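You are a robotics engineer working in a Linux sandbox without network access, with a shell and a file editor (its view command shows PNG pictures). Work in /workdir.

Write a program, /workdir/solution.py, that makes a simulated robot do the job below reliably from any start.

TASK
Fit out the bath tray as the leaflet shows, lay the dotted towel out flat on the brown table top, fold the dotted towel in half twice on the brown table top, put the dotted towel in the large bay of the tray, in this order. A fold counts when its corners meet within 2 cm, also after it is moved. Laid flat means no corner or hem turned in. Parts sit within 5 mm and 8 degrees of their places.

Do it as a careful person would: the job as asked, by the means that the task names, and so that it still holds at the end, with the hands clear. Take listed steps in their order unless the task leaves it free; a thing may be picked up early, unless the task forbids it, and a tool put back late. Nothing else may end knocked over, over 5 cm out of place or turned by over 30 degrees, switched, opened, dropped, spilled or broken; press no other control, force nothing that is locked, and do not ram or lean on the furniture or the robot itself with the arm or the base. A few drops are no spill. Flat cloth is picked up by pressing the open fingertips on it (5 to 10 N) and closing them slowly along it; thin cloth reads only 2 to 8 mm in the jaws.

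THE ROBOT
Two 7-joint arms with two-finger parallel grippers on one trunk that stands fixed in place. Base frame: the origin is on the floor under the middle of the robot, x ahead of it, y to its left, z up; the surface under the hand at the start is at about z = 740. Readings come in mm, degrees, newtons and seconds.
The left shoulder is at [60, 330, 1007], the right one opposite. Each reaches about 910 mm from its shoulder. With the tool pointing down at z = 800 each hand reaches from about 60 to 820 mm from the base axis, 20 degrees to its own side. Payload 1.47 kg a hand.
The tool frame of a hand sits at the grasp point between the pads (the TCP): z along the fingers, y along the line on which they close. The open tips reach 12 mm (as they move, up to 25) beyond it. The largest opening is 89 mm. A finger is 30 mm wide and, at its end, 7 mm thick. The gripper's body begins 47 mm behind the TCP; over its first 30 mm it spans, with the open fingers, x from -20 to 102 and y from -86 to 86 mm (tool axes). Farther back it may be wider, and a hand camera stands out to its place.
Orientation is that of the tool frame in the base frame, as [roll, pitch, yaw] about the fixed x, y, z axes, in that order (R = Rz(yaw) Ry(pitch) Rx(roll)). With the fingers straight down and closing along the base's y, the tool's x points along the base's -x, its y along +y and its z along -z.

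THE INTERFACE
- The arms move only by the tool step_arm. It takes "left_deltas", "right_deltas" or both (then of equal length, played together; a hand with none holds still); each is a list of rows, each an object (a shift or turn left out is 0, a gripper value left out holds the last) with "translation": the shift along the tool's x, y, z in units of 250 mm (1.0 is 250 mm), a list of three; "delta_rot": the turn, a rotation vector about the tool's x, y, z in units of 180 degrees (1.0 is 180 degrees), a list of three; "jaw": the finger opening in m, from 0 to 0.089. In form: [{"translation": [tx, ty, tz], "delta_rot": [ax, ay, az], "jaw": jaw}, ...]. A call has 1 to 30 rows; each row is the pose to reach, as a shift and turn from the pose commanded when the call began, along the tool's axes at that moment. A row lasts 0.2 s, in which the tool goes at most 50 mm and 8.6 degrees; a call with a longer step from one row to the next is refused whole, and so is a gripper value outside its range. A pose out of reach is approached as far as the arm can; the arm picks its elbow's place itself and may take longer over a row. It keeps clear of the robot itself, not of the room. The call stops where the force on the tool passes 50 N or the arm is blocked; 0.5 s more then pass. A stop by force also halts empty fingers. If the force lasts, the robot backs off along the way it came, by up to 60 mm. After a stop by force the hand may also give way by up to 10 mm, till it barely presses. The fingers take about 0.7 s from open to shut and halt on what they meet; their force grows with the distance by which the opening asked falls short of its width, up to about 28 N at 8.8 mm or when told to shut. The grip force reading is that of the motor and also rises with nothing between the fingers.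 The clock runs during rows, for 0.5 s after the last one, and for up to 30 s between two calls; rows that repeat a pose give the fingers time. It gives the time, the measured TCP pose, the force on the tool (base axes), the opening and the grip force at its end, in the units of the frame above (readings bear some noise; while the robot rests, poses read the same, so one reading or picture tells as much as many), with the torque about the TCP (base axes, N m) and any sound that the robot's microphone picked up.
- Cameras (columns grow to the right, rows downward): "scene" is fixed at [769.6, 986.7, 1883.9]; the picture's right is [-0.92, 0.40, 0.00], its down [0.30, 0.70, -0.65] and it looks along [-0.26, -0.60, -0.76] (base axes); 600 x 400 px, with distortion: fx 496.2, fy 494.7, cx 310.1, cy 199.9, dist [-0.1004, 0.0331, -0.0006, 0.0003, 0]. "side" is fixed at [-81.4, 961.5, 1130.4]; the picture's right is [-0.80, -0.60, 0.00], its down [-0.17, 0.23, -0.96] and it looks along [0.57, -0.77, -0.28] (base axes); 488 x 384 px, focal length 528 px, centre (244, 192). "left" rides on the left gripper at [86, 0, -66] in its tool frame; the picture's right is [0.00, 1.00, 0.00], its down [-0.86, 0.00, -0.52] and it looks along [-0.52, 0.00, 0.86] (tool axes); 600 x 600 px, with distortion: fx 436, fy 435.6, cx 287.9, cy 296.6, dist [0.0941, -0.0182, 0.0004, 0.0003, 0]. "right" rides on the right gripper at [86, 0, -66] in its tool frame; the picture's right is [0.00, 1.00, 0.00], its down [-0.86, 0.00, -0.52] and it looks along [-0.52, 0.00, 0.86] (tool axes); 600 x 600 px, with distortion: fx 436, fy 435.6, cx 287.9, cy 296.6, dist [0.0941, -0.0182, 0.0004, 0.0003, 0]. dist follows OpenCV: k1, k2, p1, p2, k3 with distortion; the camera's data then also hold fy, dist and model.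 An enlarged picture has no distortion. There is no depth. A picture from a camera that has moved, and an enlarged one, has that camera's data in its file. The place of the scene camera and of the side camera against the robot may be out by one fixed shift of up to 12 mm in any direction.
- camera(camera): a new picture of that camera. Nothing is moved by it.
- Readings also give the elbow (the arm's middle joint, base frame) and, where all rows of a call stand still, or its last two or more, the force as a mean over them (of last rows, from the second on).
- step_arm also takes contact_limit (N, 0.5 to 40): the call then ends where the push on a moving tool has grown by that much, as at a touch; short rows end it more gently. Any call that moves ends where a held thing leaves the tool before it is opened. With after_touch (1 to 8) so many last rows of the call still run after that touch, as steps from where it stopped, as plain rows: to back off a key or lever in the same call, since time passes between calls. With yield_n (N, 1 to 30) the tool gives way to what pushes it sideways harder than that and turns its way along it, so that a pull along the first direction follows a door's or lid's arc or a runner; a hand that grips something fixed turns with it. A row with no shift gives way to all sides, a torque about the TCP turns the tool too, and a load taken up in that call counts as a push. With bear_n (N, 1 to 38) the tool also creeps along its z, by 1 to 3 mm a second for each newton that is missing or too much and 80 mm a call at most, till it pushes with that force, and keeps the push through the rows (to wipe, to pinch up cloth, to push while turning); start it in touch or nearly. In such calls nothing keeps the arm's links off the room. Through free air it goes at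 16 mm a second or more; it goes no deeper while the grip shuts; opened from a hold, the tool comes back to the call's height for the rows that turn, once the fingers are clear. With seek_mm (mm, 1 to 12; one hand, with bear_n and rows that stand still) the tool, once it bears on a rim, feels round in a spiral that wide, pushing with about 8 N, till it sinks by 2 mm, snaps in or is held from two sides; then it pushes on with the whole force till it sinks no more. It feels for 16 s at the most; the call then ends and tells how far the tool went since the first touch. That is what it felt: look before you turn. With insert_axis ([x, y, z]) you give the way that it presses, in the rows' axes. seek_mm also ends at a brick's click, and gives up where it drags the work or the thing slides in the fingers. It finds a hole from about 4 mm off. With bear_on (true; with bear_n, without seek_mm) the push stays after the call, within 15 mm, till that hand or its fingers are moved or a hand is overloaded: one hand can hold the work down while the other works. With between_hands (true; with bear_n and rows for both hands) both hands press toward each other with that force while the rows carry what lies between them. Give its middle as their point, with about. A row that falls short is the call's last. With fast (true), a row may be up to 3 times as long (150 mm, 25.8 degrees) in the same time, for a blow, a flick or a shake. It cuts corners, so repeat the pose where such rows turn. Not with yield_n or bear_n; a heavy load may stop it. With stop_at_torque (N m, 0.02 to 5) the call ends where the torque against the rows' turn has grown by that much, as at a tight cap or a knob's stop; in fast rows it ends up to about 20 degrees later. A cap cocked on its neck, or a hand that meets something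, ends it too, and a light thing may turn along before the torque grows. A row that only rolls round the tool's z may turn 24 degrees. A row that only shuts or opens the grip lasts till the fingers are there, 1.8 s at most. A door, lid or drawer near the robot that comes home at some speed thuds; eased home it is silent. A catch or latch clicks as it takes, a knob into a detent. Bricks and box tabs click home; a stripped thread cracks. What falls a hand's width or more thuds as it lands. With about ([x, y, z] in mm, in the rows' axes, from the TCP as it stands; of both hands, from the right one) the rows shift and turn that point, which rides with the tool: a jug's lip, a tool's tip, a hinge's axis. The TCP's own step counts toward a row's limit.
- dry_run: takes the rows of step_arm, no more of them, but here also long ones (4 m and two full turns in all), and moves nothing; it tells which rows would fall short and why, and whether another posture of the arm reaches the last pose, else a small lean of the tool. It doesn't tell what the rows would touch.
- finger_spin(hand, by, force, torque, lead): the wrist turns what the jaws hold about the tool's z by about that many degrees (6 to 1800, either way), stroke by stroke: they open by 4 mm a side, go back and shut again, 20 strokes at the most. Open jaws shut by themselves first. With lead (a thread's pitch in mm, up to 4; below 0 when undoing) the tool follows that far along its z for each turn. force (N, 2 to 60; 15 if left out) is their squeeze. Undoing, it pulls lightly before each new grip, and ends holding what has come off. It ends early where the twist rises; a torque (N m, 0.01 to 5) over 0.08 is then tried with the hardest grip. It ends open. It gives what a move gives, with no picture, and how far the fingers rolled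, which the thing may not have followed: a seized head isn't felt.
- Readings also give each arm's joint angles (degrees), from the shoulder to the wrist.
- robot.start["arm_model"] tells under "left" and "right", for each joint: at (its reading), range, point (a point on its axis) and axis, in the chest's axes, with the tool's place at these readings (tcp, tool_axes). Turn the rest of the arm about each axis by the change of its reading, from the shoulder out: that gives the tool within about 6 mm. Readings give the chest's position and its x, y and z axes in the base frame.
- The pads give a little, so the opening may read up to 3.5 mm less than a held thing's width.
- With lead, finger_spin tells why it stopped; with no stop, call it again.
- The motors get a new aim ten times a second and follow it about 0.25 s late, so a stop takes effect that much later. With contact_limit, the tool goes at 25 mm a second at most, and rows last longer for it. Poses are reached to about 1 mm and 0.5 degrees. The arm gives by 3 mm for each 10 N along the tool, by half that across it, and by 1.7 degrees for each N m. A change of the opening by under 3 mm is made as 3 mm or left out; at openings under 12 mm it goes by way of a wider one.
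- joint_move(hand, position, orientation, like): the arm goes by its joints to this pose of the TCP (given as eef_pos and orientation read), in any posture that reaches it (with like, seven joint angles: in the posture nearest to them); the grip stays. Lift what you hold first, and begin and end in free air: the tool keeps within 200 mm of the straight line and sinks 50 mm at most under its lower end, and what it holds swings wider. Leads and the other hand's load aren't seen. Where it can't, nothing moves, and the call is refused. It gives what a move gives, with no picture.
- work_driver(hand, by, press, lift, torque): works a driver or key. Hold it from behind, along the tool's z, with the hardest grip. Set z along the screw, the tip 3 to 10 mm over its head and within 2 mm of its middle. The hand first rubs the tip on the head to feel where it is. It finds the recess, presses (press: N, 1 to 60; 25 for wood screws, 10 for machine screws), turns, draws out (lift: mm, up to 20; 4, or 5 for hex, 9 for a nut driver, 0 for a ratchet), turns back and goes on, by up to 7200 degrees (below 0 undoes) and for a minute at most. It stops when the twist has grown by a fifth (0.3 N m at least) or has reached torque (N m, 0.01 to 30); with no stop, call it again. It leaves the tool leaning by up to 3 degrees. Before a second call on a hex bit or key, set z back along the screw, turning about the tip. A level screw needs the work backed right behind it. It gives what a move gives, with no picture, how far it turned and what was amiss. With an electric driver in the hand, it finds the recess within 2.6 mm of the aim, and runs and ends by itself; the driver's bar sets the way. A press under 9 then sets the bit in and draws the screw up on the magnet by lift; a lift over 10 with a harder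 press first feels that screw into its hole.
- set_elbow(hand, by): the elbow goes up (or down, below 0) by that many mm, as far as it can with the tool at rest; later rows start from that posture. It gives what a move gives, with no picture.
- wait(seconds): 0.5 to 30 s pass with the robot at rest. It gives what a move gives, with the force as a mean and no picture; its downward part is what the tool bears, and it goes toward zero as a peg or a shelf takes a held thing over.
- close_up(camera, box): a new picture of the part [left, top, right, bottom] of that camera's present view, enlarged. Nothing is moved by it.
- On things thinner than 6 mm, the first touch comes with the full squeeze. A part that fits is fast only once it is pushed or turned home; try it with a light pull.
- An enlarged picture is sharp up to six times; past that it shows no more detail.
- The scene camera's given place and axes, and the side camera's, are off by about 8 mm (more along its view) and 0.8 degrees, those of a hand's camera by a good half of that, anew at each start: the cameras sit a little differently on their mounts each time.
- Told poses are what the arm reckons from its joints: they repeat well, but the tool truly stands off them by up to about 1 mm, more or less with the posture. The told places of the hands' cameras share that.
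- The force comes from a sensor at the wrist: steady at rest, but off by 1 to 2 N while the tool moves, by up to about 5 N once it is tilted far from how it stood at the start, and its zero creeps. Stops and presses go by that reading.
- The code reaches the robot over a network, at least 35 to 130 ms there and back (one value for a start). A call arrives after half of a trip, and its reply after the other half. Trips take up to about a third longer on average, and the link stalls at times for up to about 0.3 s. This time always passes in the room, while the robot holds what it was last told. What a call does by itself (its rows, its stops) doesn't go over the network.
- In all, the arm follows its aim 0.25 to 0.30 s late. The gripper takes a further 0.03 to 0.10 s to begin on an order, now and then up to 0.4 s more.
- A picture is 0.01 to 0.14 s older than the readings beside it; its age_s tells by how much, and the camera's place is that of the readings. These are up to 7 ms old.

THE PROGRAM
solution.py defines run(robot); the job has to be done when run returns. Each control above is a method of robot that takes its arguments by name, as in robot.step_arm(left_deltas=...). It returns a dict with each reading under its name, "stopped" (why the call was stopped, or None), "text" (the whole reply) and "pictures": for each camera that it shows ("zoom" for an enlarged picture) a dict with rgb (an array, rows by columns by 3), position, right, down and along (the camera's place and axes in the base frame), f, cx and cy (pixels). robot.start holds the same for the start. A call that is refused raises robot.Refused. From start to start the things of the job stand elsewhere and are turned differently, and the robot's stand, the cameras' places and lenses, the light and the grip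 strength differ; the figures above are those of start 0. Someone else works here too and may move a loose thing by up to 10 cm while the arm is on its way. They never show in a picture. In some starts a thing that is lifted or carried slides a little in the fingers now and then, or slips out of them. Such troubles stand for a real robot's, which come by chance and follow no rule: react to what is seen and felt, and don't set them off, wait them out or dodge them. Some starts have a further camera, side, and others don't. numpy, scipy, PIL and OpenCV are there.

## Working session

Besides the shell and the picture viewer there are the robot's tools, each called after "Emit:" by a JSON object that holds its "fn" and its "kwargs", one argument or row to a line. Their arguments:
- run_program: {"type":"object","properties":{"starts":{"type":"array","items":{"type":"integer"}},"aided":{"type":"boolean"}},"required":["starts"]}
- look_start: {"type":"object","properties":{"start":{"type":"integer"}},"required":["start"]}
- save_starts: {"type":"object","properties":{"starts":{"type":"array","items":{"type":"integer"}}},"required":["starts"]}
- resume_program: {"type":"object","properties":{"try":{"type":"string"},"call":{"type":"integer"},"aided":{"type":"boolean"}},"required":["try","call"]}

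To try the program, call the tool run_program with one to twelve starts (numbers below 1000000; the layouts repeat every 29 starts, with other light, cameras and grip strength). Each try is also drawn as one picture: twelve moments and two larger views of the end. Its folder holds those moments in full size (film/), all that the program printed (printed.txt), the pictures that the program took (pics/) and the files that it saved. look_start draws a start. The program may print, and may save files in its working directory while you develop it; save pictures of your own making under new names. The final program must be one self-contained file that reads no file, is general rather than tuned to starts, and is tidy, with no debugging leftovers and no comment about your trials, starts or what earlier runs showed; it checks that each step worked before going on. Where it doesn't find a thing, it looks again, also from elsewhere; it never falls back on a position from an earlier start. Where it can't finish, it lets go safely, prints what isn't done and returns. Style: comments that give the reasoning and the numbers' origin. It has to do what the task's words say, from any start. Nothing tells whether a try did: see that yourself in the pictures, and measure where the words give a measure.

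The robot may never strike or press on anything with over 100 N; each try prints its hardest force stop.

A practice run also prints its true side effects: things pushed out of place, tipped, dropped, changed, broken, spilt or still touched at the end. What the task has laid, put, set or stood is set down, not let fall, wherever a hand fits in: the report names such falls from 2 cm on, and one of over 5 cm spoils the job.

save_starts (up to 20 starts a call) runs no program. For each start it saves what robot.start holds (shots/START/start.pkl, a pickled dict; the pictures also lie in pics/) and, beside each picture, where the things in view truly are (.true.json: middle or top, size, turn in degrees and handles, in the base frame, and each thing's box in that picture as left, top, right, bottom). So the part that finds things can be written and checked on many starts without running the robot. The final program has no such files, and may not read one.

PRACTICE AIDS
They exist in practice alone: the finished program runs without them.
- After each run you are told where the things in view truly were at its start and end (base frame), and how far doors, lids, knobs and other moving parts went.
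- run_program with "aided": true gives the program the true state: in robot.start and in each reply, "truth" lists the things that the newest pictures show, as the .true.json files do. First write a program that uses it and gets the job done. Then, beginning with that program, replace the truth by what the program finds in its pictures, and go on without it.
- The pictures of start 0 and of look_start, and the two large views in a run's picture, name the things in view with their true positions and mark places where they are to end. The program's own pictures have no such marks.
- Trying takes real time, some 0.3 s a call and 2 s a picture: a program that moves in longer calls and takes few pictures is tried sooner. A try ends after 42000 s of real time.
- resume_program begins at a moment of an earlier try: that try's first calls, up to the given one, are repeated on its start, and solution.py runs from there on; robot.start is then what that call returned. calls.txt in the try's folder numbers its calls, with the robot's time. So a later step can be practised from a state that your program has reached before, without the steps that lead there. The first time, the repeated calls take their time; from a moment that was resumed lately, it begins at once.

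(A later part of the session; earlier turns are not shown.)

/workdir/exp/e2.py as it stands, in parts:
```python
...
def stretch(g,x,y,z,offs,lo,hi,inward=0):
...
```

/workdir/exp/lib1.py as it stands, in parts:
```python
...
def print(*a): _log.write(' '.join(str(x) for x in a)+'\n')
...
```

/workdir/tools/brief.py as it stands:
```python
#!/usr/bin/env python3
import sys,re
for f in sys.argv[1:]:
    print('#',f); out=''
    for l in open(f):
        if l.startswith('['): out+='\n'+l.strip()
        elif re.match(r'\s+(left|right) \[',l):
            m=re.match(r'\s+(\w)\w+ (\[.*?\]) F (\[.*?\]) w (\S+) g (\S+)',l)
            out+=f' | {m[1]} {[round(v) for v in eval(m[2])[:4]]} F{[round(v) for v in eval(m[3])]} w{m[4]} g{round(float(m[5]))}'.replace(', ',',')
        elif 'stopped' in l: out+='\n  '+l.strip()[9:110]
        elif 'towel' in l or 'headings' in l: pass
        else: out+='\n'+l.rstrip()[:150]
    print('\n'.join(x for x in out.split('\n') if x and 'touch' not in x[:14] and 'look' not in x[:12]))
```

View /tmp/v/a.png

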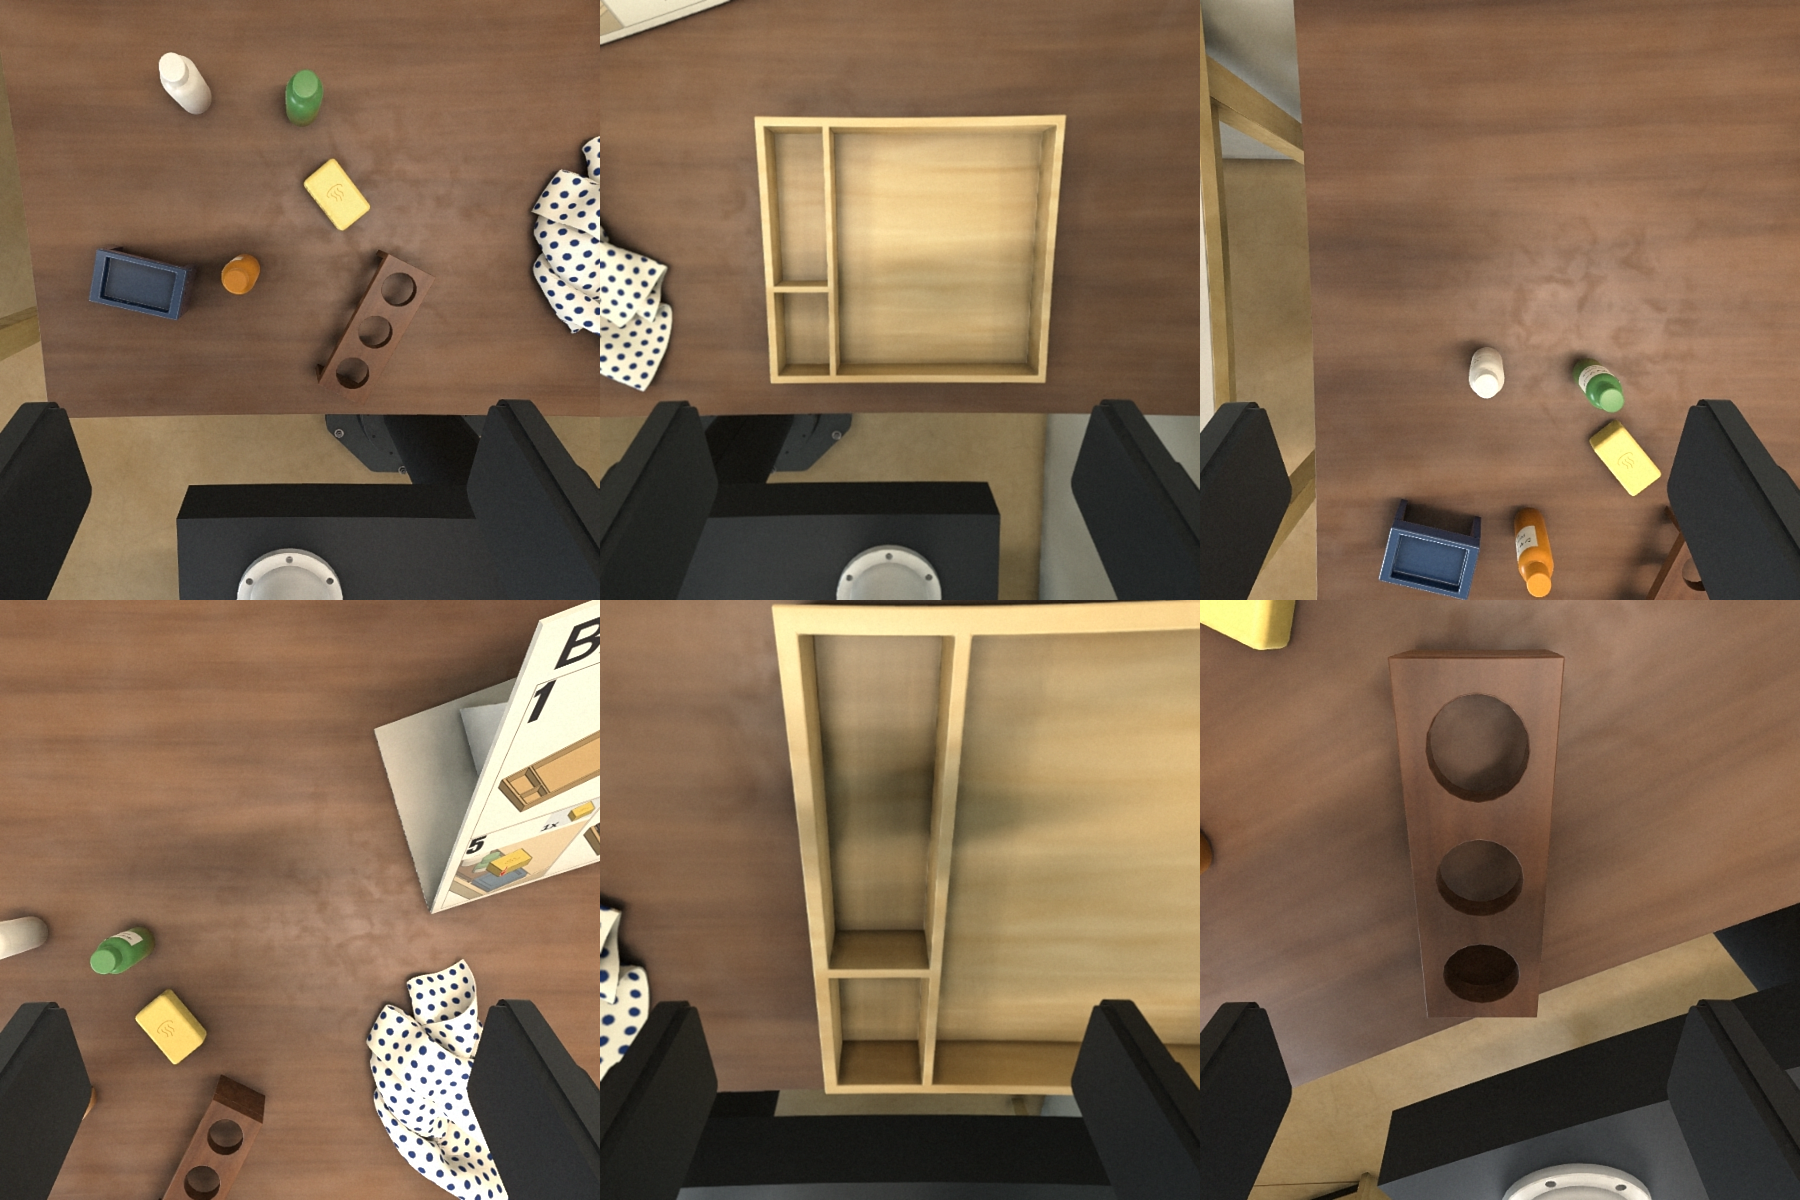

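```bash
cd /workdir; python3 - <<'E'
import pickle,numpy as np
from PIL import Image
S=pickle.load(open('runs/006_start26/shots.pkl','rb'))
ims=[np.array(Image.fromarray(S[i]['pic']['rgb']).resize((400,400))) for i in (24,28,32,36,37,40,21,23)]
Image.fromarray(np.vstack([np.hstack(ims[:4]),np.hstack(ims[4:])])).save('/tmp/v/a.png')
ims=[]
for s in (2,4,7,14,17,20):
    S=pickle.load(open(f'runs/006_start{s}/shots.pkl','rb'))
    ims+=[np.array(Image.fromarray(S[i]['pic']['rgb']).resize((400,400))) for i in (3,4)]
Image.fromarray(np.vstack([np.hstack(ims[k:k+4]) for k in (0,4,8)])).save('/tmp/v/b.png')
E
ls /tmp/v pics runs/003_start0/pics
```

```text
/tmp/v:
a.png
b.png

pics:

runs/003_start0/pics:
000_left.json
000_left.png
000_right.json
000_right.png
000_scene.json
000_scene.png
000_side.json
000_side.png
001_zoom.json
001_zoom.png
003_right.json
003_right.png
004_zoom.json
004_zoom.png
005_zoom.json
005_zoom.png
```

View /tmp/v/a.png

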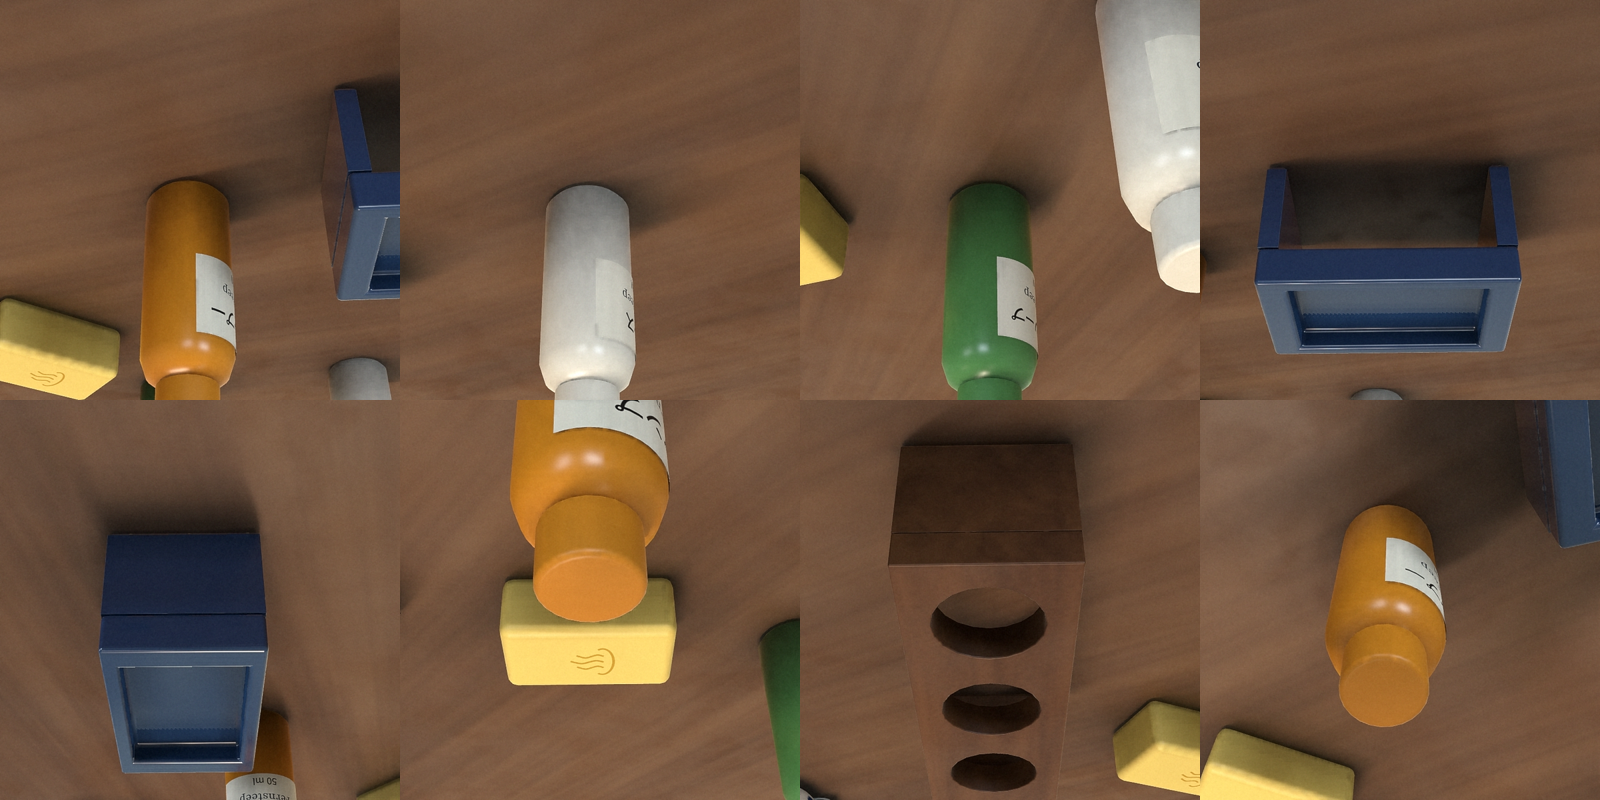

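View /tmp/v/b.png

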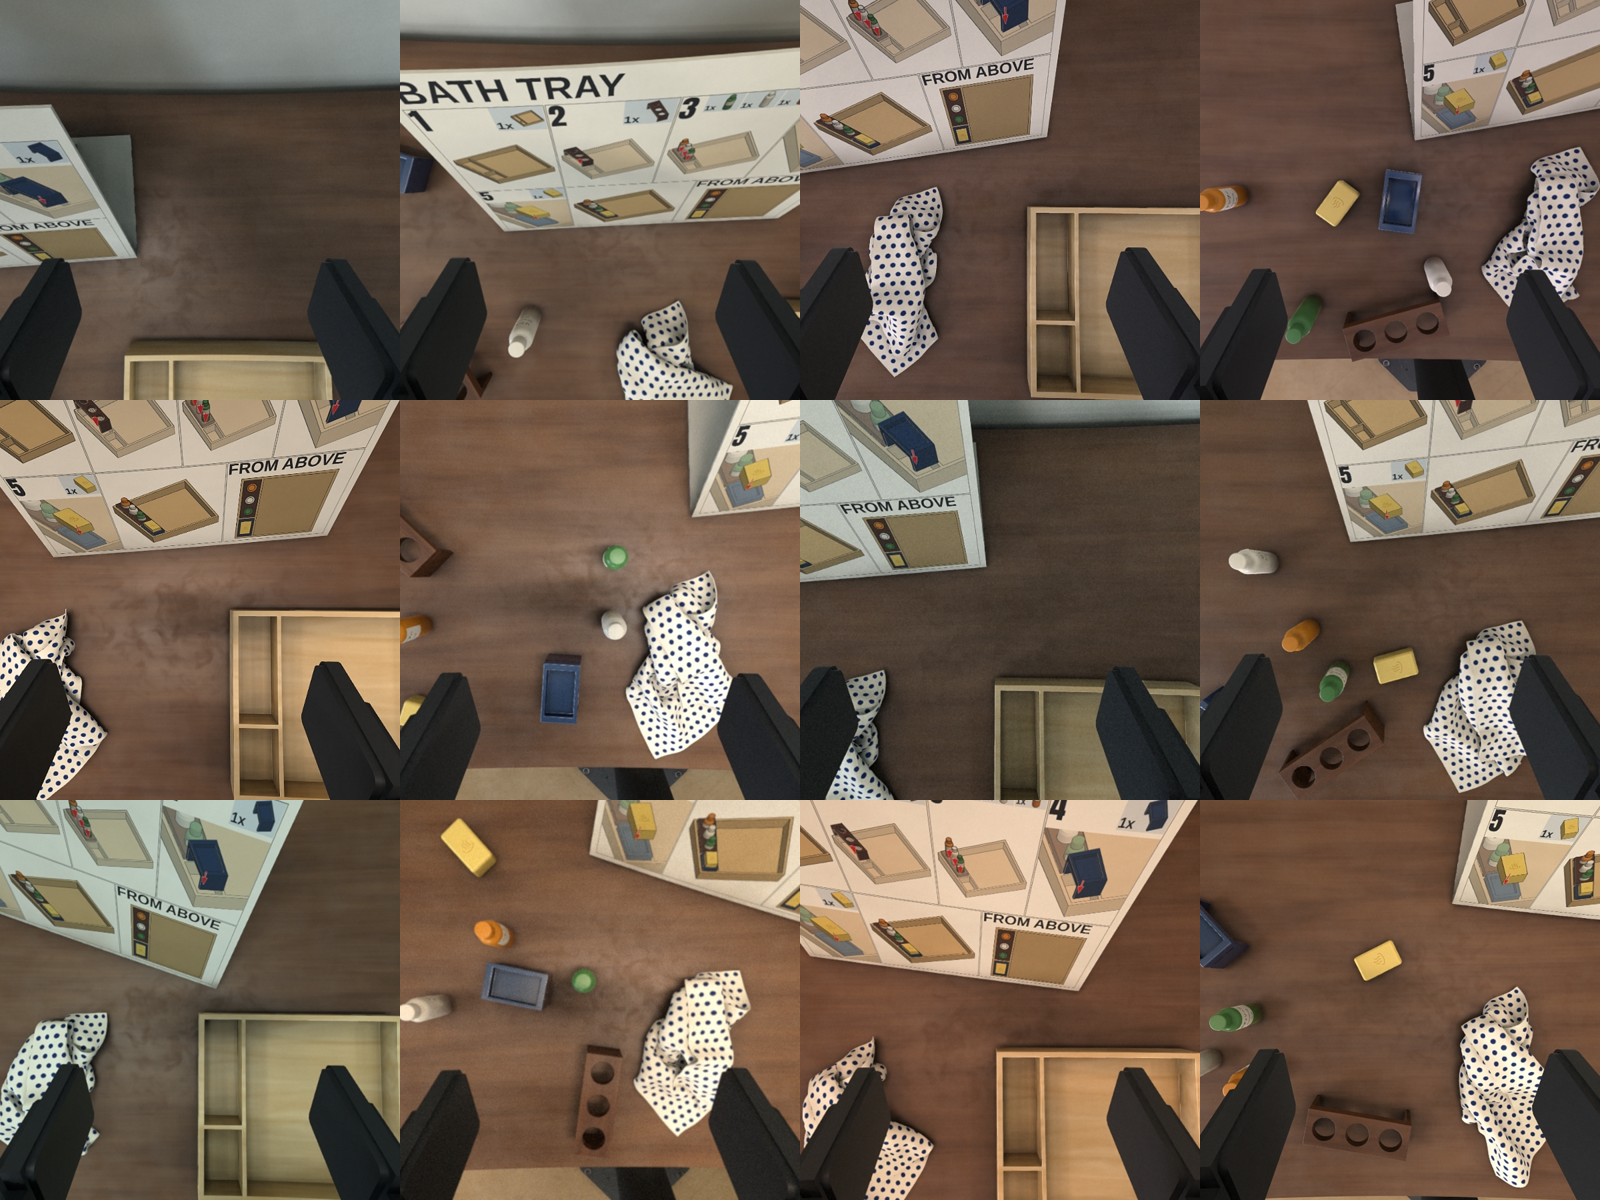

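```bash
cd /workdir; for d in runs/005_start* runs/004_start*; do echo $d $(grep -c . $d/calls.txt) $(grep '^\[' $d/log.txt | tail -1) $(grep towel $d/log.txt | tail -1 | cut -c1-170); done; tail -5 runs/005_start18/calls.txt | cut -c1-200; python3 - <<'E'
import pickle
s=pickle.load(open('shots/0/start.pkl','rb'))
print(s.keys()); print(s['arm_model']['right'])
E
```

```text
runs/005_start1 50 [47] pinched t=83.8 real=405 towel [[416.0, 161.0, 741.0], [521.0, 84.0, 741.0], [566.0, 8.0, 741.0], [506.0, -127.0, 938.0]] 0.23 939.0 {}
runs/005_start15 67 [67] look t=138.9 real=815 towel [[441.0, -28.0, 741.0], [526.0, 89.0, 741.0], [405.0, -115.0, 741.0], [411.0, -44.0, 749.0]] 0.29 799.0 {}
runs/005_start18 65 [65] look t=125.0 real=912 towel [[630.0, 313.0, 742.0], [394.0, 284.0, 741.0], [285.0, 342.0, 712.0], [515.0, 297.0, 741.0]] 0.36 773.0 {}
runs/005_start2 66 [66] look t=115.3 real=847 towel [[526.0, 368.0, 743.0], [406.0, 380.0, 759.0], [338.0, 293.0, 741.0], [417.0, 297.0, 741.0]] 0.19 811.0 {}
runs/005_start20 58 [58] look t=117.5 real=824 towel [[594.0, 240.0, 741.0], [338.0, 277.0, 751.0], [458.0, 274.0, 741.0], [441.0, 196.0, 752.0]] 0.29 775.0 {}
runs/005_start25 66 [66] look t=122.3 real=809 towel [[414.0, 223.0, 741.0], [539.0, 287.0, 754.0], [412.0, 69.0, 741.0], [656.0, -84.0, 749.0]] 0.47 780.0 {}
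runs/005_start26 67 [67] look t=120.2 real=843 towel [[572.0, 209.0, 787.0], [332.0, 231.0, 741.0], [424.0, -163.0, 744.0], [546.0, -108.0, 741.0]] 0.64 787.0 {}
runs/005_start3 76 [76] look t=149.0 real=1192 towel [[596.0, 236.0, 743.0], [466.0, 215.0, 741.0], [412.0, -112.0, 743.0], [601.0, -158.0, 741.0]] 0.56 777.0 {}
runs/004_start18 19
runs/004_start26 19
runs/004_start3 19
61 119.7 s step_arm
62 120.7 s step_arm
63 123.0 s step_arm
64 125.0 s step_arm
65 125.1 s camera
dict_keys(['stopped', 'text', 'time_s', 'left_eef_pos', 'left_orientation', 'left_contact_force', 'left_torque', 'left_gripper_width', 'left_finger_force', 'left_joint angles', 'left_elbow', 'right_eef_pos', 'right_orientation', 'right_contact_force', 'right_torque', 'right_gripper_width', 'right_finger_force', 'right_joint angles', 'right_elbow', 'chest position', 'chest axes', 'pictures', 'arm_model'])
{'at': [5.24, 16.7, 30.93, 86.16, -8.63, 79.51, -143.34], 'range': [[-175.0, 175.0], [-116.0, 118.0], [-175.0, 175.0], [-3.0, 181.0], [-175.0, 175.0], [-95.0, 178.0], [-175.0, 175.0]], 'point': [[60.0, -330.0, 0.0], [60.0, -330.0, 0.0], [143.8, -322.3, 280.6], [184.3, -291.5, 267.7], [472.6, -91.4, 280.8], [472.6, -91.4, 280.8], [533.5, -46.0, 183.8]], 'axis': [[0.0, 0.0, 1.0], [-0.0912, 0.9958, 0.0], [0.2861, 0.0262, 0.9578], [-0.5686, 0.8093, 0.1477], [0.7887, 0.5873, -0.1817], [-0.5972, 0.8021, 0.0002], [0.0001, 0.0003, -1.0]], 'slides': [False, False, False, False, False, False, False], 'tcp': [533.5, -45.9, 34.0], 'tool_axes': [[-1.0, -0.0003, -0.0001], [-0.0003, 1.0, 0.0003], [0.0001, 0.0003, -1.0]]}grep: runs/004_start18/log.txt: No such file or directory
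grep: runs/004_start18/log.txt: No such file or directory
grep: runs/004_start26/log.txt: No such file or directory
grep: runs/004_start26/log.txt: No such file or directory
grep: runs/004_start3/log.txt: No such file or directory
grep: runs/004_start3/log.txt: No such file or directory
```

```bash
cd /workdir; python3 tools/brief.py runs/005_start26/log.txt runs/005_start20/log.txt runs/005_start3/log.txt | cut -c1-190; ls runs/005_start26/pics/*.png | tr '\n' ' '
```

```text
# runs/005_start26/log.txt
[18] cleared t=37.6 real=92
[25] pinched t=48.1 real=148 | r [364,-55,767,-62] F[0,1,6] w4.2 g26
[27] hung t=52.1 real=191 | r [443,166,1220,-2] F[0,0,-1] w3.4 g26
[29] trailed t=55.5 real=218 | r [445,-140,960,0] F[0,1,0] w3.4 g26
[36] pinched t=72.7 real=378 | l [454,143,766,178] F[0,0,7] w5.7 g4
[38] lifted t=75.2 real=406 | l [334,250,1056,180] F[-1,-3,-1] w1.9 g26 | r [334,-129,1061,0] F[0,4,0] w3.4 g26
  stopped in row 2 (left hand): the force on the tool changed by as much as was asked; the commanded po
[39] stretched t=76.6 real=420 | l [334,255,1057,180] F[0,-5,0] w1.9 g26 | r [334,-134,1061,0] F[0,6,0] w3.4 g26
[42] laid diag t=80.5 real=459 | l [586,253,801,180] F[0,-5,0] w1.9 g26 | r [585,-132,800,0] F[0,5,0] w3.4 g26
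[52] pinched t=99.8 real=642 | l [397,152,766,252] F[1,-1,7] w3.4 g4
[54] lifted t=103.7 real=700 | l [334,204,1108,135] F[0,0,0] w1.9 g26 | r [336,-86,1111,25] F[0,0,0] w3.4 g26
  stopped in row 3 (left hand): the force on the tool changed by as much as was asked; the commanded po
[55] stretched t=105.3 real=723 | l [335,220,1109,135] F[0,-3,0] w1.9 g26 | r [336,-100,1111,24] F[0,3,0] w3.4 g26
[58] laid t=109.8 real=789 | l [581,217,771,135] F[-1,-2,4] w1.9 g26 | r [582,-94,771,24] F[0,2,1] w3.4 g26
# runs/005_start20/log.txt
[11] cleared t=29.1 real=68
[18] pinched t=47.2 real=176 | r [403,7,766,-91] F[2,-1,8] w2.4 g24
[20] hung t=51.6 real=224 | r [484,152,1194,-10] F[0,0,0] w2.4 g24
[22] trailed t=54.9 real=255 | r [495,-140,961,0] F[0,0,0] w2.4 g24
[28] pinched t=69.3 real=423 | l [530,65,768,171] F[0,-1,7] w7.9 g8
  stopped in row 10 (right hand): the held thing left the tool; the commanded pose is now the measured 
[30] lifted t=72.5 real=460 | l [384,250,1058,180] F[0,0,0] w2.0 g27 | r [386,-130,1061,0] F[0,0,0] w0.0 g12
[31] stretched t=76.3 real=497 | l [385,309,1060,180] F[0,0,0] w2.0 g27 | r [385,-190,1060,0] F[0,0,0] w0.0 g12
[34] laid diag t=80.5 real=540 | l [634,306,799,180] F[0,0,0] w2.0 g27 | r [635,-186,799,0] F[0,0,-1] w0.0 g12
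[44] pinched t=95.4 real=629 | l [528,289,769,255] F[1,-1,7] w10.8 g28
[46] lifted t=99.1 real=665 | l [385,205,1107,315] F[0,0,0] w10.3 g28 | r [386,-85,1109,20] F[0,0,-1] w0.0 g12
[47] stretched t=103.1 real=702 | l [385,270,1111,315] F[0,0,0] w10.3 g28 | r [384,-150,1112,20] F[0,0,0] w0.0 g12
[50] laid t=107.9 real=777 | l [630,266,769,315] F[0,0,1] w10.3 g28 | r [629,-146,768,20] F[0,0,-1] w0.0 g12
# runs/005_start3/log.txt
[22] cleared t=42.7 real=109
[29] pinched t=55.2 real=176 | r [429,-75,766,-150] F[-1,0,8] w2.3 g27
[31] hung t=59.2 real=221 | r [486,147,1201,-95] F[0,0,0] w2.3 g27
[33] trailed t=62.4 real=254 | r [494,-140,961,-90] F[0,1,0] w2.3 g26
[39] pinched t=73.6 real=373 | l [559,65,767,73] F[0,1,6] w0.0 g20
[45] pinched t=86.2 real=511 | l [549,57,768,75] F[0,0,7] w5.5 g4
  stopped in row 4 (left hand): the held thing left the tool; the commanded pose is now the measured on
[47] lifted t=87.7 real=529 | l [489,126,866,80] F[0,0,0] w0.0 g22 | r [456,-138,997,-90] F[0,0,0] w2.3 g27
[48] stretched t=99.8 real=646 | l [385,310,1060,80] F[0,0,0] w0.0 g22 | r [385,-190,1060,-90] F[0,0,0] w2.3 g27
[51] laid diag t=104.0 real=696 | l [636,306,799,80] F[0,0,0] w0.0 g22 | r [636,-186,799,-90] F[0,2,2] w2.3 g27
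[61] pinched t=126.5 real=1023 | l [416,-79,767,169] F[0,0,7] w6.4 g4
[63] lifted t=130.8 real=1078 | l [385,205,1106,45] F[0,0,-1] w6.0 g3 | r [385,-85,1110,-45] F[0,1,0] w2.3 g27
  stopped in row 4 (right hand): the force on the tool changed by as much as was asked; the commanded p
[64] stretched t=132.8 real=1096 | l [384,228,1108,45] F[0,-4,0] w3.7 g27 | r [385,-108,1110,-45] F[0,4,0] w2.3 g26
[67] laid t=137.5 real=1140 | l [632,225,776,45] F[-3,-2,12] w3.7 g27 | r [630,-104,770,-45] F[0,2,1] w2.3 g27
runs/005_start26/pics/000_left.png runs/005_start26/pics/000_right.png runs/005_start26/pics/000_scene.png runs/005_start26/pics/000_side.png runs/005_start26/pics/027_right.png runs/005_start26/pics/034_right.png runs/005_start26/pics/036_scene.png runs/005_start26/pics/041_left.png runs/005_start26/pics/048_left.png runs/005_start26/pics/051_scene.png runs/005_start26/pics/052_side.png runs/005_start26/pics/061_left.png runs/005_start26/pics/067_left.png runs/005_start26/pics/071_scene.png runs/005_start26/pics/072_side.png runs/005_start26/pics/074_left.png runs/005_start26/pics/075_right.png runs/005_start26/pics/084_left.png 
```

```bash
cd /workdir; cat > /tmp/c.py <<'E'
import pickle,numpy as np,cv2,glob
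def project(p,X):
    c=(X-np.array(p['position']))@np.array([p['right'],p['down'],p['along']]).T
    x,y=c[...,0]/c[...,2],c[...,1]/c[...,2]; k=p.get('dist',[0]*5); r=x*x+y*y; d=1+k[0]*r+k[1]*r*r
    return np.stack([p['f']*(x*d+2*k[2]*x*y+k[3]*(r+2*x*x))+p['cx'],p.get('fy',p['f'])*(y*d+k[2]*(r+2*y*y)+2*k[3]*x*y)+p['cy']],-1)
def tone(a): l=np.log(a+8.); return np.stack([l[...,0]-l[...,1],l[...,2]-l[...,1],l[...,1]],-1)
D={}
for d in sorted(glob.glob('runs/006_*')):
    S=[s for s in pickle.load(open(d+'/shots.pkl','rb')) if 'dist' in s['pic'] and any(s['pic']['dist'])]
    tb={}; line=[]
    for i,s in enumerate(S):
        T=tone(s['pic']['rgb']); m=np.median(T[:360].reshape(-1,3),0)
        tb.setdefault(s['hand'],m)
        if s['hand']=='left' and i in(0,2,10,12,14): line.append(np.round(m,2).tolist())
        for t in s['truth']:
            if 'foot_top_z' not in t or t['name']=='leaflet': continue
            c=np.array([*t['centre'][:2],t['foot_top_z'][1]]); a=np.radians(t['yaw'])
            if 'tray' in t['name']: c[1]+=78
            if 'stand' in t['name'] or 'dish' in t['name']: c[:2]+=22*np.array([np.cos(a),np.sin(a)])
            u,v=project(s['pic'],c)
            if 10<u<590 and 10<v<370 and np.dot(c-s['pic']['position'],s['pic']['along'])>50:
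                if ('tray' in t['name'] or 'stand' in t['name'] or 'dish' in t['name']): continue
                D.setdefault(t['name'],[]).append(np.median(T[int(v)-1:int(v)+2,int(u)-1:int(u)+2].reshape(-1,3),0)-tb[s['hand']])
    print(d[-7:],line, np.round(tb['right'],2))
for k,v in D.items(): print(k,len(v),np.round(np.percentile(v,[3,20,50,80,97],axis=0).T,2).tolist())
E
python3 /tmp/c.py
```

```text
start10 [[0.24, -0.2, 4.51], [0.22, -0.2, 4.5], [0.23, -0.2, 4.52], [0.24, -0.2, 4.57], [0.23, -0.18, 4.43]] [ 0.25 -0.25  4.61]
start14 [[0.25, -0.21, 4.38], [0.24, -0.21, 4.37], [0.25, -0.21, 4.34], [0.24, -0.21, 4.34], [0.24, -0.2, 4.33]] [ 0.16 -0.2   4.25]
start17 [[0.27, -0.25, 4.61], [0.28, -0.28, 4.53], [0.26, -0.23, 4.56], [0.27, -0.25, 4.55], [0.26, -0.24, 4.58]] [ 0.11 -0.23  4.68]
_start2 [[0.21, -0.19, 4.54], [0.16, -0.16, 4.52], [0.23, -0.2, 4.34], [0.23, -0.21, 4.34], [0.23, -0.2, 4.42]] [ 0.17 -0.17  4.42]
start20 [[0.31, -0.25, 4.38], [0.31, -0.27, 4.49], [0.31, -0.25, 4.39], [0.31, -0.26, 4.34], [0.31, -0.26, 4.3]] [ 0.36 -0.31  4.41]
start21 [[0.16, -0.15, 4.82], [0.16, -0.15, 4.76], [0.18, -0.15, 4.68], [0.19, -0.16, 4.76], [0.19, -0.16, 4.64]] [ 0.21 -0.25  4.91]
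start23 [[0.27, -0.21, 4.63], [0.28, -0.21, 4.61], [0.28, -0.19, 4.28], [0.28, -0.21, 4.33], [0.26, -0.18, 4.48]] [ 0.19 -0.27  4.57]
start24 [[0.21, -0.16, 4.72], [0.22, -0.17, 4.64], [0.22, -0.16, 4.6], [0.22, -0.16, 4.57], [0.22, -0.17, 4.51]] [ 0.19 -0.21  4.62]
start26 [[0.26, -0.24, 4.66], [0.27, -0.26, 4.74], [0.27, -0.24, 4.67], [0.25, -0.23, 4.56], [0.26, -0.23, 4.66]] [ 0.24 -0.28  4.74]
_start4 [[0.26, -0.14, 4.44], [0.26, -0.14, 4.51], [0.26, -0.13, 4.28], [0.27, -0.12, 4.26], [0.26, -0.12, 4.23]] [ 0.19 -0.18  4.51]
_start7 [[0.2, -0.18, 4.73], [0.22, -0.2, 4.58], [0.23, -0.19, 4.29], [0.2, -0.16, 4.37], [0.21, -0.16, 4.62]] [ 0.22 -0.26  4.7 ]
_start9 [[0.22, -0.15, 4.69], [0.23, -0.18, 4.62], [0.23, -0.16, 4.39], [0.23, -0.18, 4.5], [0.23, -0.16, 4.39]] [ 0.16 -0.19  4.78]
small body wash bottle 35 [[-0.63, -0.58, -0.5, -0.39, 0.02], [-0.28, -0.23, -0.19, -0.12, -0.0], [-0.14, 0.05, 0.34, 0.52, 0.58]]
yuzu soap 44 [[-0.15, -0.12, -0.09, -0.07, 0.02], [-0.47, -0.39, -0.34, -0.29, 0.03], [-0.35, 0.56, 0.71, 0.83, 0.91]]
small shampoo bottle 29 [[-0.03, 0.13, 0.17, 0.19, 0.21], [-0.71, -0.65, -0.59, -0.35, 0.03], [-0.04, 0.14, 0.3, 0.48, 0.6]]
small conditioner bottle 32 [[-0.24, -0.21, -0.19, -0.18, -0.01], [-0.05, 0.1, 0.11, 0.13, 0.16], [0.13, 0.63, 0.81, 0.89, 0.96]]
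```

```bash
cd /workdir; cat > src/a_rig.py <<'E'
"""Fit out the bath tray, lay the dotted towel flat, fold it twice and stow it in the tray.

Everything is found with the two hand cameras: the fixed cameras stand anywhere in the room
and are often hidden by the arms. Lengths are in mm, angles in degrees, forces in N, and
places are in the base frame unless a comment says otherwise.
"""
import itertools

import cv2
import numpy as np
from scipy.optimize import least_squares
from scipy.spatial import cKDTree
from scipy.spatial.transform import Rotation

TABLE = 740.0                       # height of the table top, from the robot's description
SIDE = {'left': 1, 'right': -1}     # sign of y on each arm's own side
OTHER = {'left': 'right', 'right': 'left'}
UP = np.array([0.0, 0.0, 1.0])
OPEN = 89.0                         # the largest finger opening


class Trouble(Exception):
    """A step did not work; the caller looks again and tries anew."""


# ---------------------------------------------------------------------------------------------
# Geometry
# ---------------------------------------------------------------------------------------------

def norm(vector):
    return np.linalg.norm(vector, axis=-1)


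def unit(vector):
    vector = np.asarray(vector, float)
    return vector / (norm(vector)[..., None] + 1e-12)


def angle_of(vector):
    return np.degrees(np.arctan2(vector[1], vector[0]))


def toward(angle):
    """The level unit vector(s) at this angle from the base's x."""
    return np.stack([np.cos(np.radians(angle)), np.sin(np.radians(angle))], -1)


def wrap(angle, period=360):
    return (angle + period / 2) % period - period / 2


def turn(vector):
    """Rotation matrix for a rotation vector in degrees."""
    return cv2.Rodrigues(np.radians(np.asarray(vector, float)))[0]


def at_height(xy, z):
    """Level point(s), or the x and y of 3-D ones, put at height z."""
    xy = np.asarray(xy, float)[..., :2]
    return np.concatenate([xy, np.broadcast_to(z, xy.shape[:-1])[..., None]], -1)


def grid(*axes):
    return np.stack(np.meshgrid(*axes, indexing='ij'), -1).reshape(-1, len(axes)).astype(float)


# ---------------------------------------------------------------------------------------------
# The arms
#
# A pose is [x, y, z, heading, lean x, lean y]. The heading is the direction of the tool's -x
# (the way the hand camera looks) with the fingers down; the lean then tips the fingers toward
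# the base's x and y. Headings are not wrapped: they follow the last joint through its range.
# ---------------------------------------------------------------------------------------------

def tool_axes(pose):
    return turn([pose[5], -pose[4], 0]) @ turn(UP * pose[3]) @ np.diag([-1.0, 1.0, -1.0])


def pose_from(place, axes, near):
    """The pose with these tool axes whose heading is within half a turn of `near`."""
    lean = unit(axes[:2, 2]) * np.degrees(np.arccos(np.clip(-axes[2, 2], -1, 1)))
    heading = angle_of(-turn([-lean[1], lean[0], 0]) @ axes[:, 0])
    return np.array([*place, near + wrap(heading - near), *lean])


def shifted(pose, shift):
    return np.array([*(np.asarray(pose[:3]) + shift), *pose[3:]])


def lifted_to(pose, z):
    return np.array([pose[0], pose[1], z, *pose[3:]])


def tip_length(opening):
    """How far the tips reach past the TCP: they swing on 55 mm links, from 12 (open) to 25."""
    return np.sqrt(55 ** 2 - (opening / 2 - 9) ** 2) - 30


def shoulder(hand):
    return np.array([60.0, SIDE[hand] * 330.0, 1007.0])


def wrist_roll(hand, pose):
    """About the last joint's angle; it is 0 with the camera on the side away from the shoulder."""
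    return SIDE[hand] * (pose[3] - angle_of(pose[:3] - shoulder(hand))) - 180


def in_range(hand, pose):
    """The same pose, with the heading that lies within the last joint's one turn."""
    pose = np.array(pose, float)
    roll = wrist_roll(hand, pose)
    pose[3] += SIDE[hand] * (wrap(roll) - roll)
    return pose


def spare_reach(hand, pose):
    """How much farther the arm could stretch.

    From arm_model: the wrist's centre lies 247 behind the TCP and 76 to the shoulder's side of
    the tool's axis, and upper arm and forearm are 649 long together.
    """
    along = tool_axes(pose)[:, 2]
    back = shoulder(hand) - (pose[:3] - 247 * along)
    return 649 - norm(back - 76 * unit(back - along * (back @ along)))


def reachable(hand, pose):
    """Within reach, and 10 degrees short of the last joint's stops at 175."""
    return spare_reach(hand, pose) > 12 and abs(wrist_roll(hand, pose)) < 165


class Arms:
    """Moves the hands through poses and keeps the latest readings."""

    def __init__(self, robot):
        self.robot = robot
        self.readings = robot.start

    def call(self, control, **arguments):
        try:
            reply = getattr(self.robot, control)(**arguments)
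        except self.robot.Refused as refusal:
            raise Trouble(f'{control} was refused: {refusal}') from refusal
        if 'left_eef_pos' in reply:
            self.readings = reply
        return reply

    def place(self, hand):
        return np.array(self.readings[hand + '_eef_pos'])

    def axes(self, hand):
        angles = self.readings[hand + '_orientation']
        return Rotation.from_euler('xyz', angles, degrees=True).as_matrix()

    def opening(self, hand):
        return self.readings[hand + '_gripper_width']

    def force(self, hand):
        return np.array(self.readings[hand + '_contact_force'])

    def pose(self, hand):
        roll = self.readings[hand + '_joint angles'][6]
        near = angle_of(self.place(hand) - shoulder(hand)) + SIDE[hand] * 180 + roll
        return pose_from(self.place(hand), self.axes(hand), near)

    def row(self, hand, pose, opening):
        axes = self.axes(hand)
        spin = Rotation.from_matrix(axes.T @ tool_axes(pose)).as_rotvec() / np.pi
        row = {'translation': ((pose[:3] - self.place(hand)) @ axes / 250).tolist(),
               'delta_rot': spin.tolist()}
        if opening is not None:
            row['jaw'] = float(opening) / 1000
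        return row

    def play(self, paths, openings, **options):
        """Run one pose a row, 30 rows a call; gives the reason if the robot stopped early."""
        for first in range(0, len(openings), 30):
            part = slice(first, first + 30)
            rows = {hand + '_deltas': [self.row(hand, *aim)
                                       for aim in zip(path[part], openings[part])]
                    for hand, path in paths.items()}
            stopped = self.call('step_arm', **rows, **options)['stopped']
            if stopped:
                return stopped
        return None

    def glide(self, ways, step=45.0, opening=None, **options):
        """Move each hand in straight lines through its poses, the hands keeping in step.

        A row may go 50 mm and 8.6 degrees; the rest is room for the gap between the measured
        and the commanded pose.
        """
        ways = {hand: np.vstack([self.pose(hand), way]) for hand, way in ways.items()}
        legs = np.diff(list(ways.values()), axis=1)
        counts = np.maximum(norm(legs[..., :3]) / step,
                            (abs(legs[..., 3]) + norm(legs[..., 4:])) / 7.7).max(0)
        marks = np.concatenate([[0], np.cumsum(np.floor(counts) + 1)])
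        ticks = np.arange(1, marks[-1] + 1)
        paths = {hand: np.stack([np.interp(ticks, marks, column) for column in way.T], 1)
                 for hand, way in ways.items()}
        return self.play(paths, [opening] * len(ticks), **options)

    def move(self, ways, **options):
        """Glide, and insist on arriving."""
        stopped = self.glide(ways, **options)
        if stopped:
            raise Trouble(f'the move was stopped: {stopped}')
        for hand, way in ways.items():
            if norm(np.atleast_2d(way)[-1, :3] - self.place(hand)) > 12:
                raise Trouble(f'the {hand} hand fell short')

    def grip(self, opening, *hands):
        self.call('step_arm', **{hand + '_deltas': [{'jaw': opening / 1000}] for hand in hands})
E
grep -h -E '^\s+(left|right) \[' runs/006_start26/log.txt | python3 -c "
import sys,re,numpy as np
seen=set()
for l in sys.stdin:
    m=re.match(r'\s+(\w+) (\[.*?\]).* q (\[.*\])',l); p=eval(m[2]); q=eval(m[3]); sg=1 if m[1]=='left' else -1
    b=np.degrees(np.arctan2(p[1]-sg*330,p[0]-60))
    s=f'{m[1]} {np.round(p).tolist()} hd-b-sg180 {p[3]-b-sg*180:.0f} q {np.round(q).tolist()}'
    if s not in seen and len(seen)<16: print(s)
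    seen.add(s)
"
```

```text
left [462.0, 330.0, 1129.0, 180.0, 20.0, -0.0] hd-b-sg180 -0 q [-33.0, -34.0, 23.0, 124.0, 18.0, 68.0, -15.0]
right [461.0, -330.0, 1128.0, -180.0, 20.0, 0.0] hd-b-sg180 -0 q [-33.0, -34.0, 23.0, 125.0, 18.0, 68.0, -15.0]
left [690.0, 418.0, 1105.0, 180.0, 26.0, -0.0] hd-b-sg180 -8 q [-34.0, 13.0, 28.0, 89.0, -3.0, 54.0, -6.0]
right [681.0, -200.0, 1099.0, -180.0, 32.0, -0.0] hd-b-sg180 -12 q [-31.0, 12.0, 49.0, 98.0, -24.0, 46.0, 28.0]
left [652.0, 163.0, 1101.0, 180.0, 26.0, -0.0] hd-b-sg180 16 q [-14.0, 9.0, 35.0, 95.0, -17.0, 54.0, 27.0]
right [567.0, -418.0, 1056.0, -180.0, 22.0, 0.0] hd-b-sg180 10 q [-49.0, -11.0, 35.0, 119.0, 15.0, 49.0, -21.0]
right [514.0, -247.0, 899.0, -180.0, 0.0, -0.0] hd-b-sg180 -10 q [-39.0, 5.0, 50.0, 125.0, -5.0, 52.0, 14.0]
right [404.0, -244.0, 900.0, -180.0, 0.0, 0.0] hd-b-sg180 -14 q [-34.0, -25.0, 46.0, 146.0, 22.0, 54.0, -4.0]
right [476.0, -260.0, 900.0, -90.0, -0.0, -0.0] hd-b-sg180 81 q [-26.0, -5.0, 35.0, 133.0, 3.0, 51.0, -83.0]
right [495.0, -260.0, 900.0, -15.0, -0.0, -0.0] hd-b-sg180 156 q [-22.0, -1.0, 31.0, 129.0, 0.0, 52.0, -156.0]
left [401.0, 241.0, 880.0, 153.0, -0.0, 0.0] hd-b-sg180 -12 q [-8.0, -16.0, 23.0, 148.0, 8.0, 48.0, -19.0]
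left [342.0, 127.0, 890.0, 63.0, 10.0, 20.0] hd-b-sg180 -81 q [8.0, -15.0, 38.0, 144.0, -14.0, 56.0, -63.0]
left [294.0, 297.0, 893.0, 333.0, 18.0, -9.0] hd-b-sg180 161 q [-19.0, -76.0, 26.0, 180.0, 43.0, 62.0, 127.0]
left [460.0, 375.0, 881.0, 333.0, -0.0, 0.0] hd-b-sg180 147 q [-57.0, -9.0, 50.0, 138.0, 9.0, 48.0, 140.0]
left [337.0, 412.0, 890.0, 343.0, 21.0, -6.0] hd-b-sg180 147 q [-40.0, -47.0, 19.0, 171.0, 42.0, 45.0, 110.0]
left [498.0, 498.0, 890.0, 253.0, -7.0, -21.0] hd-b-sg180 52 q [-54.0, 18.0, 28.0, 109.0, 8.0, 70.0, 44.0]
```

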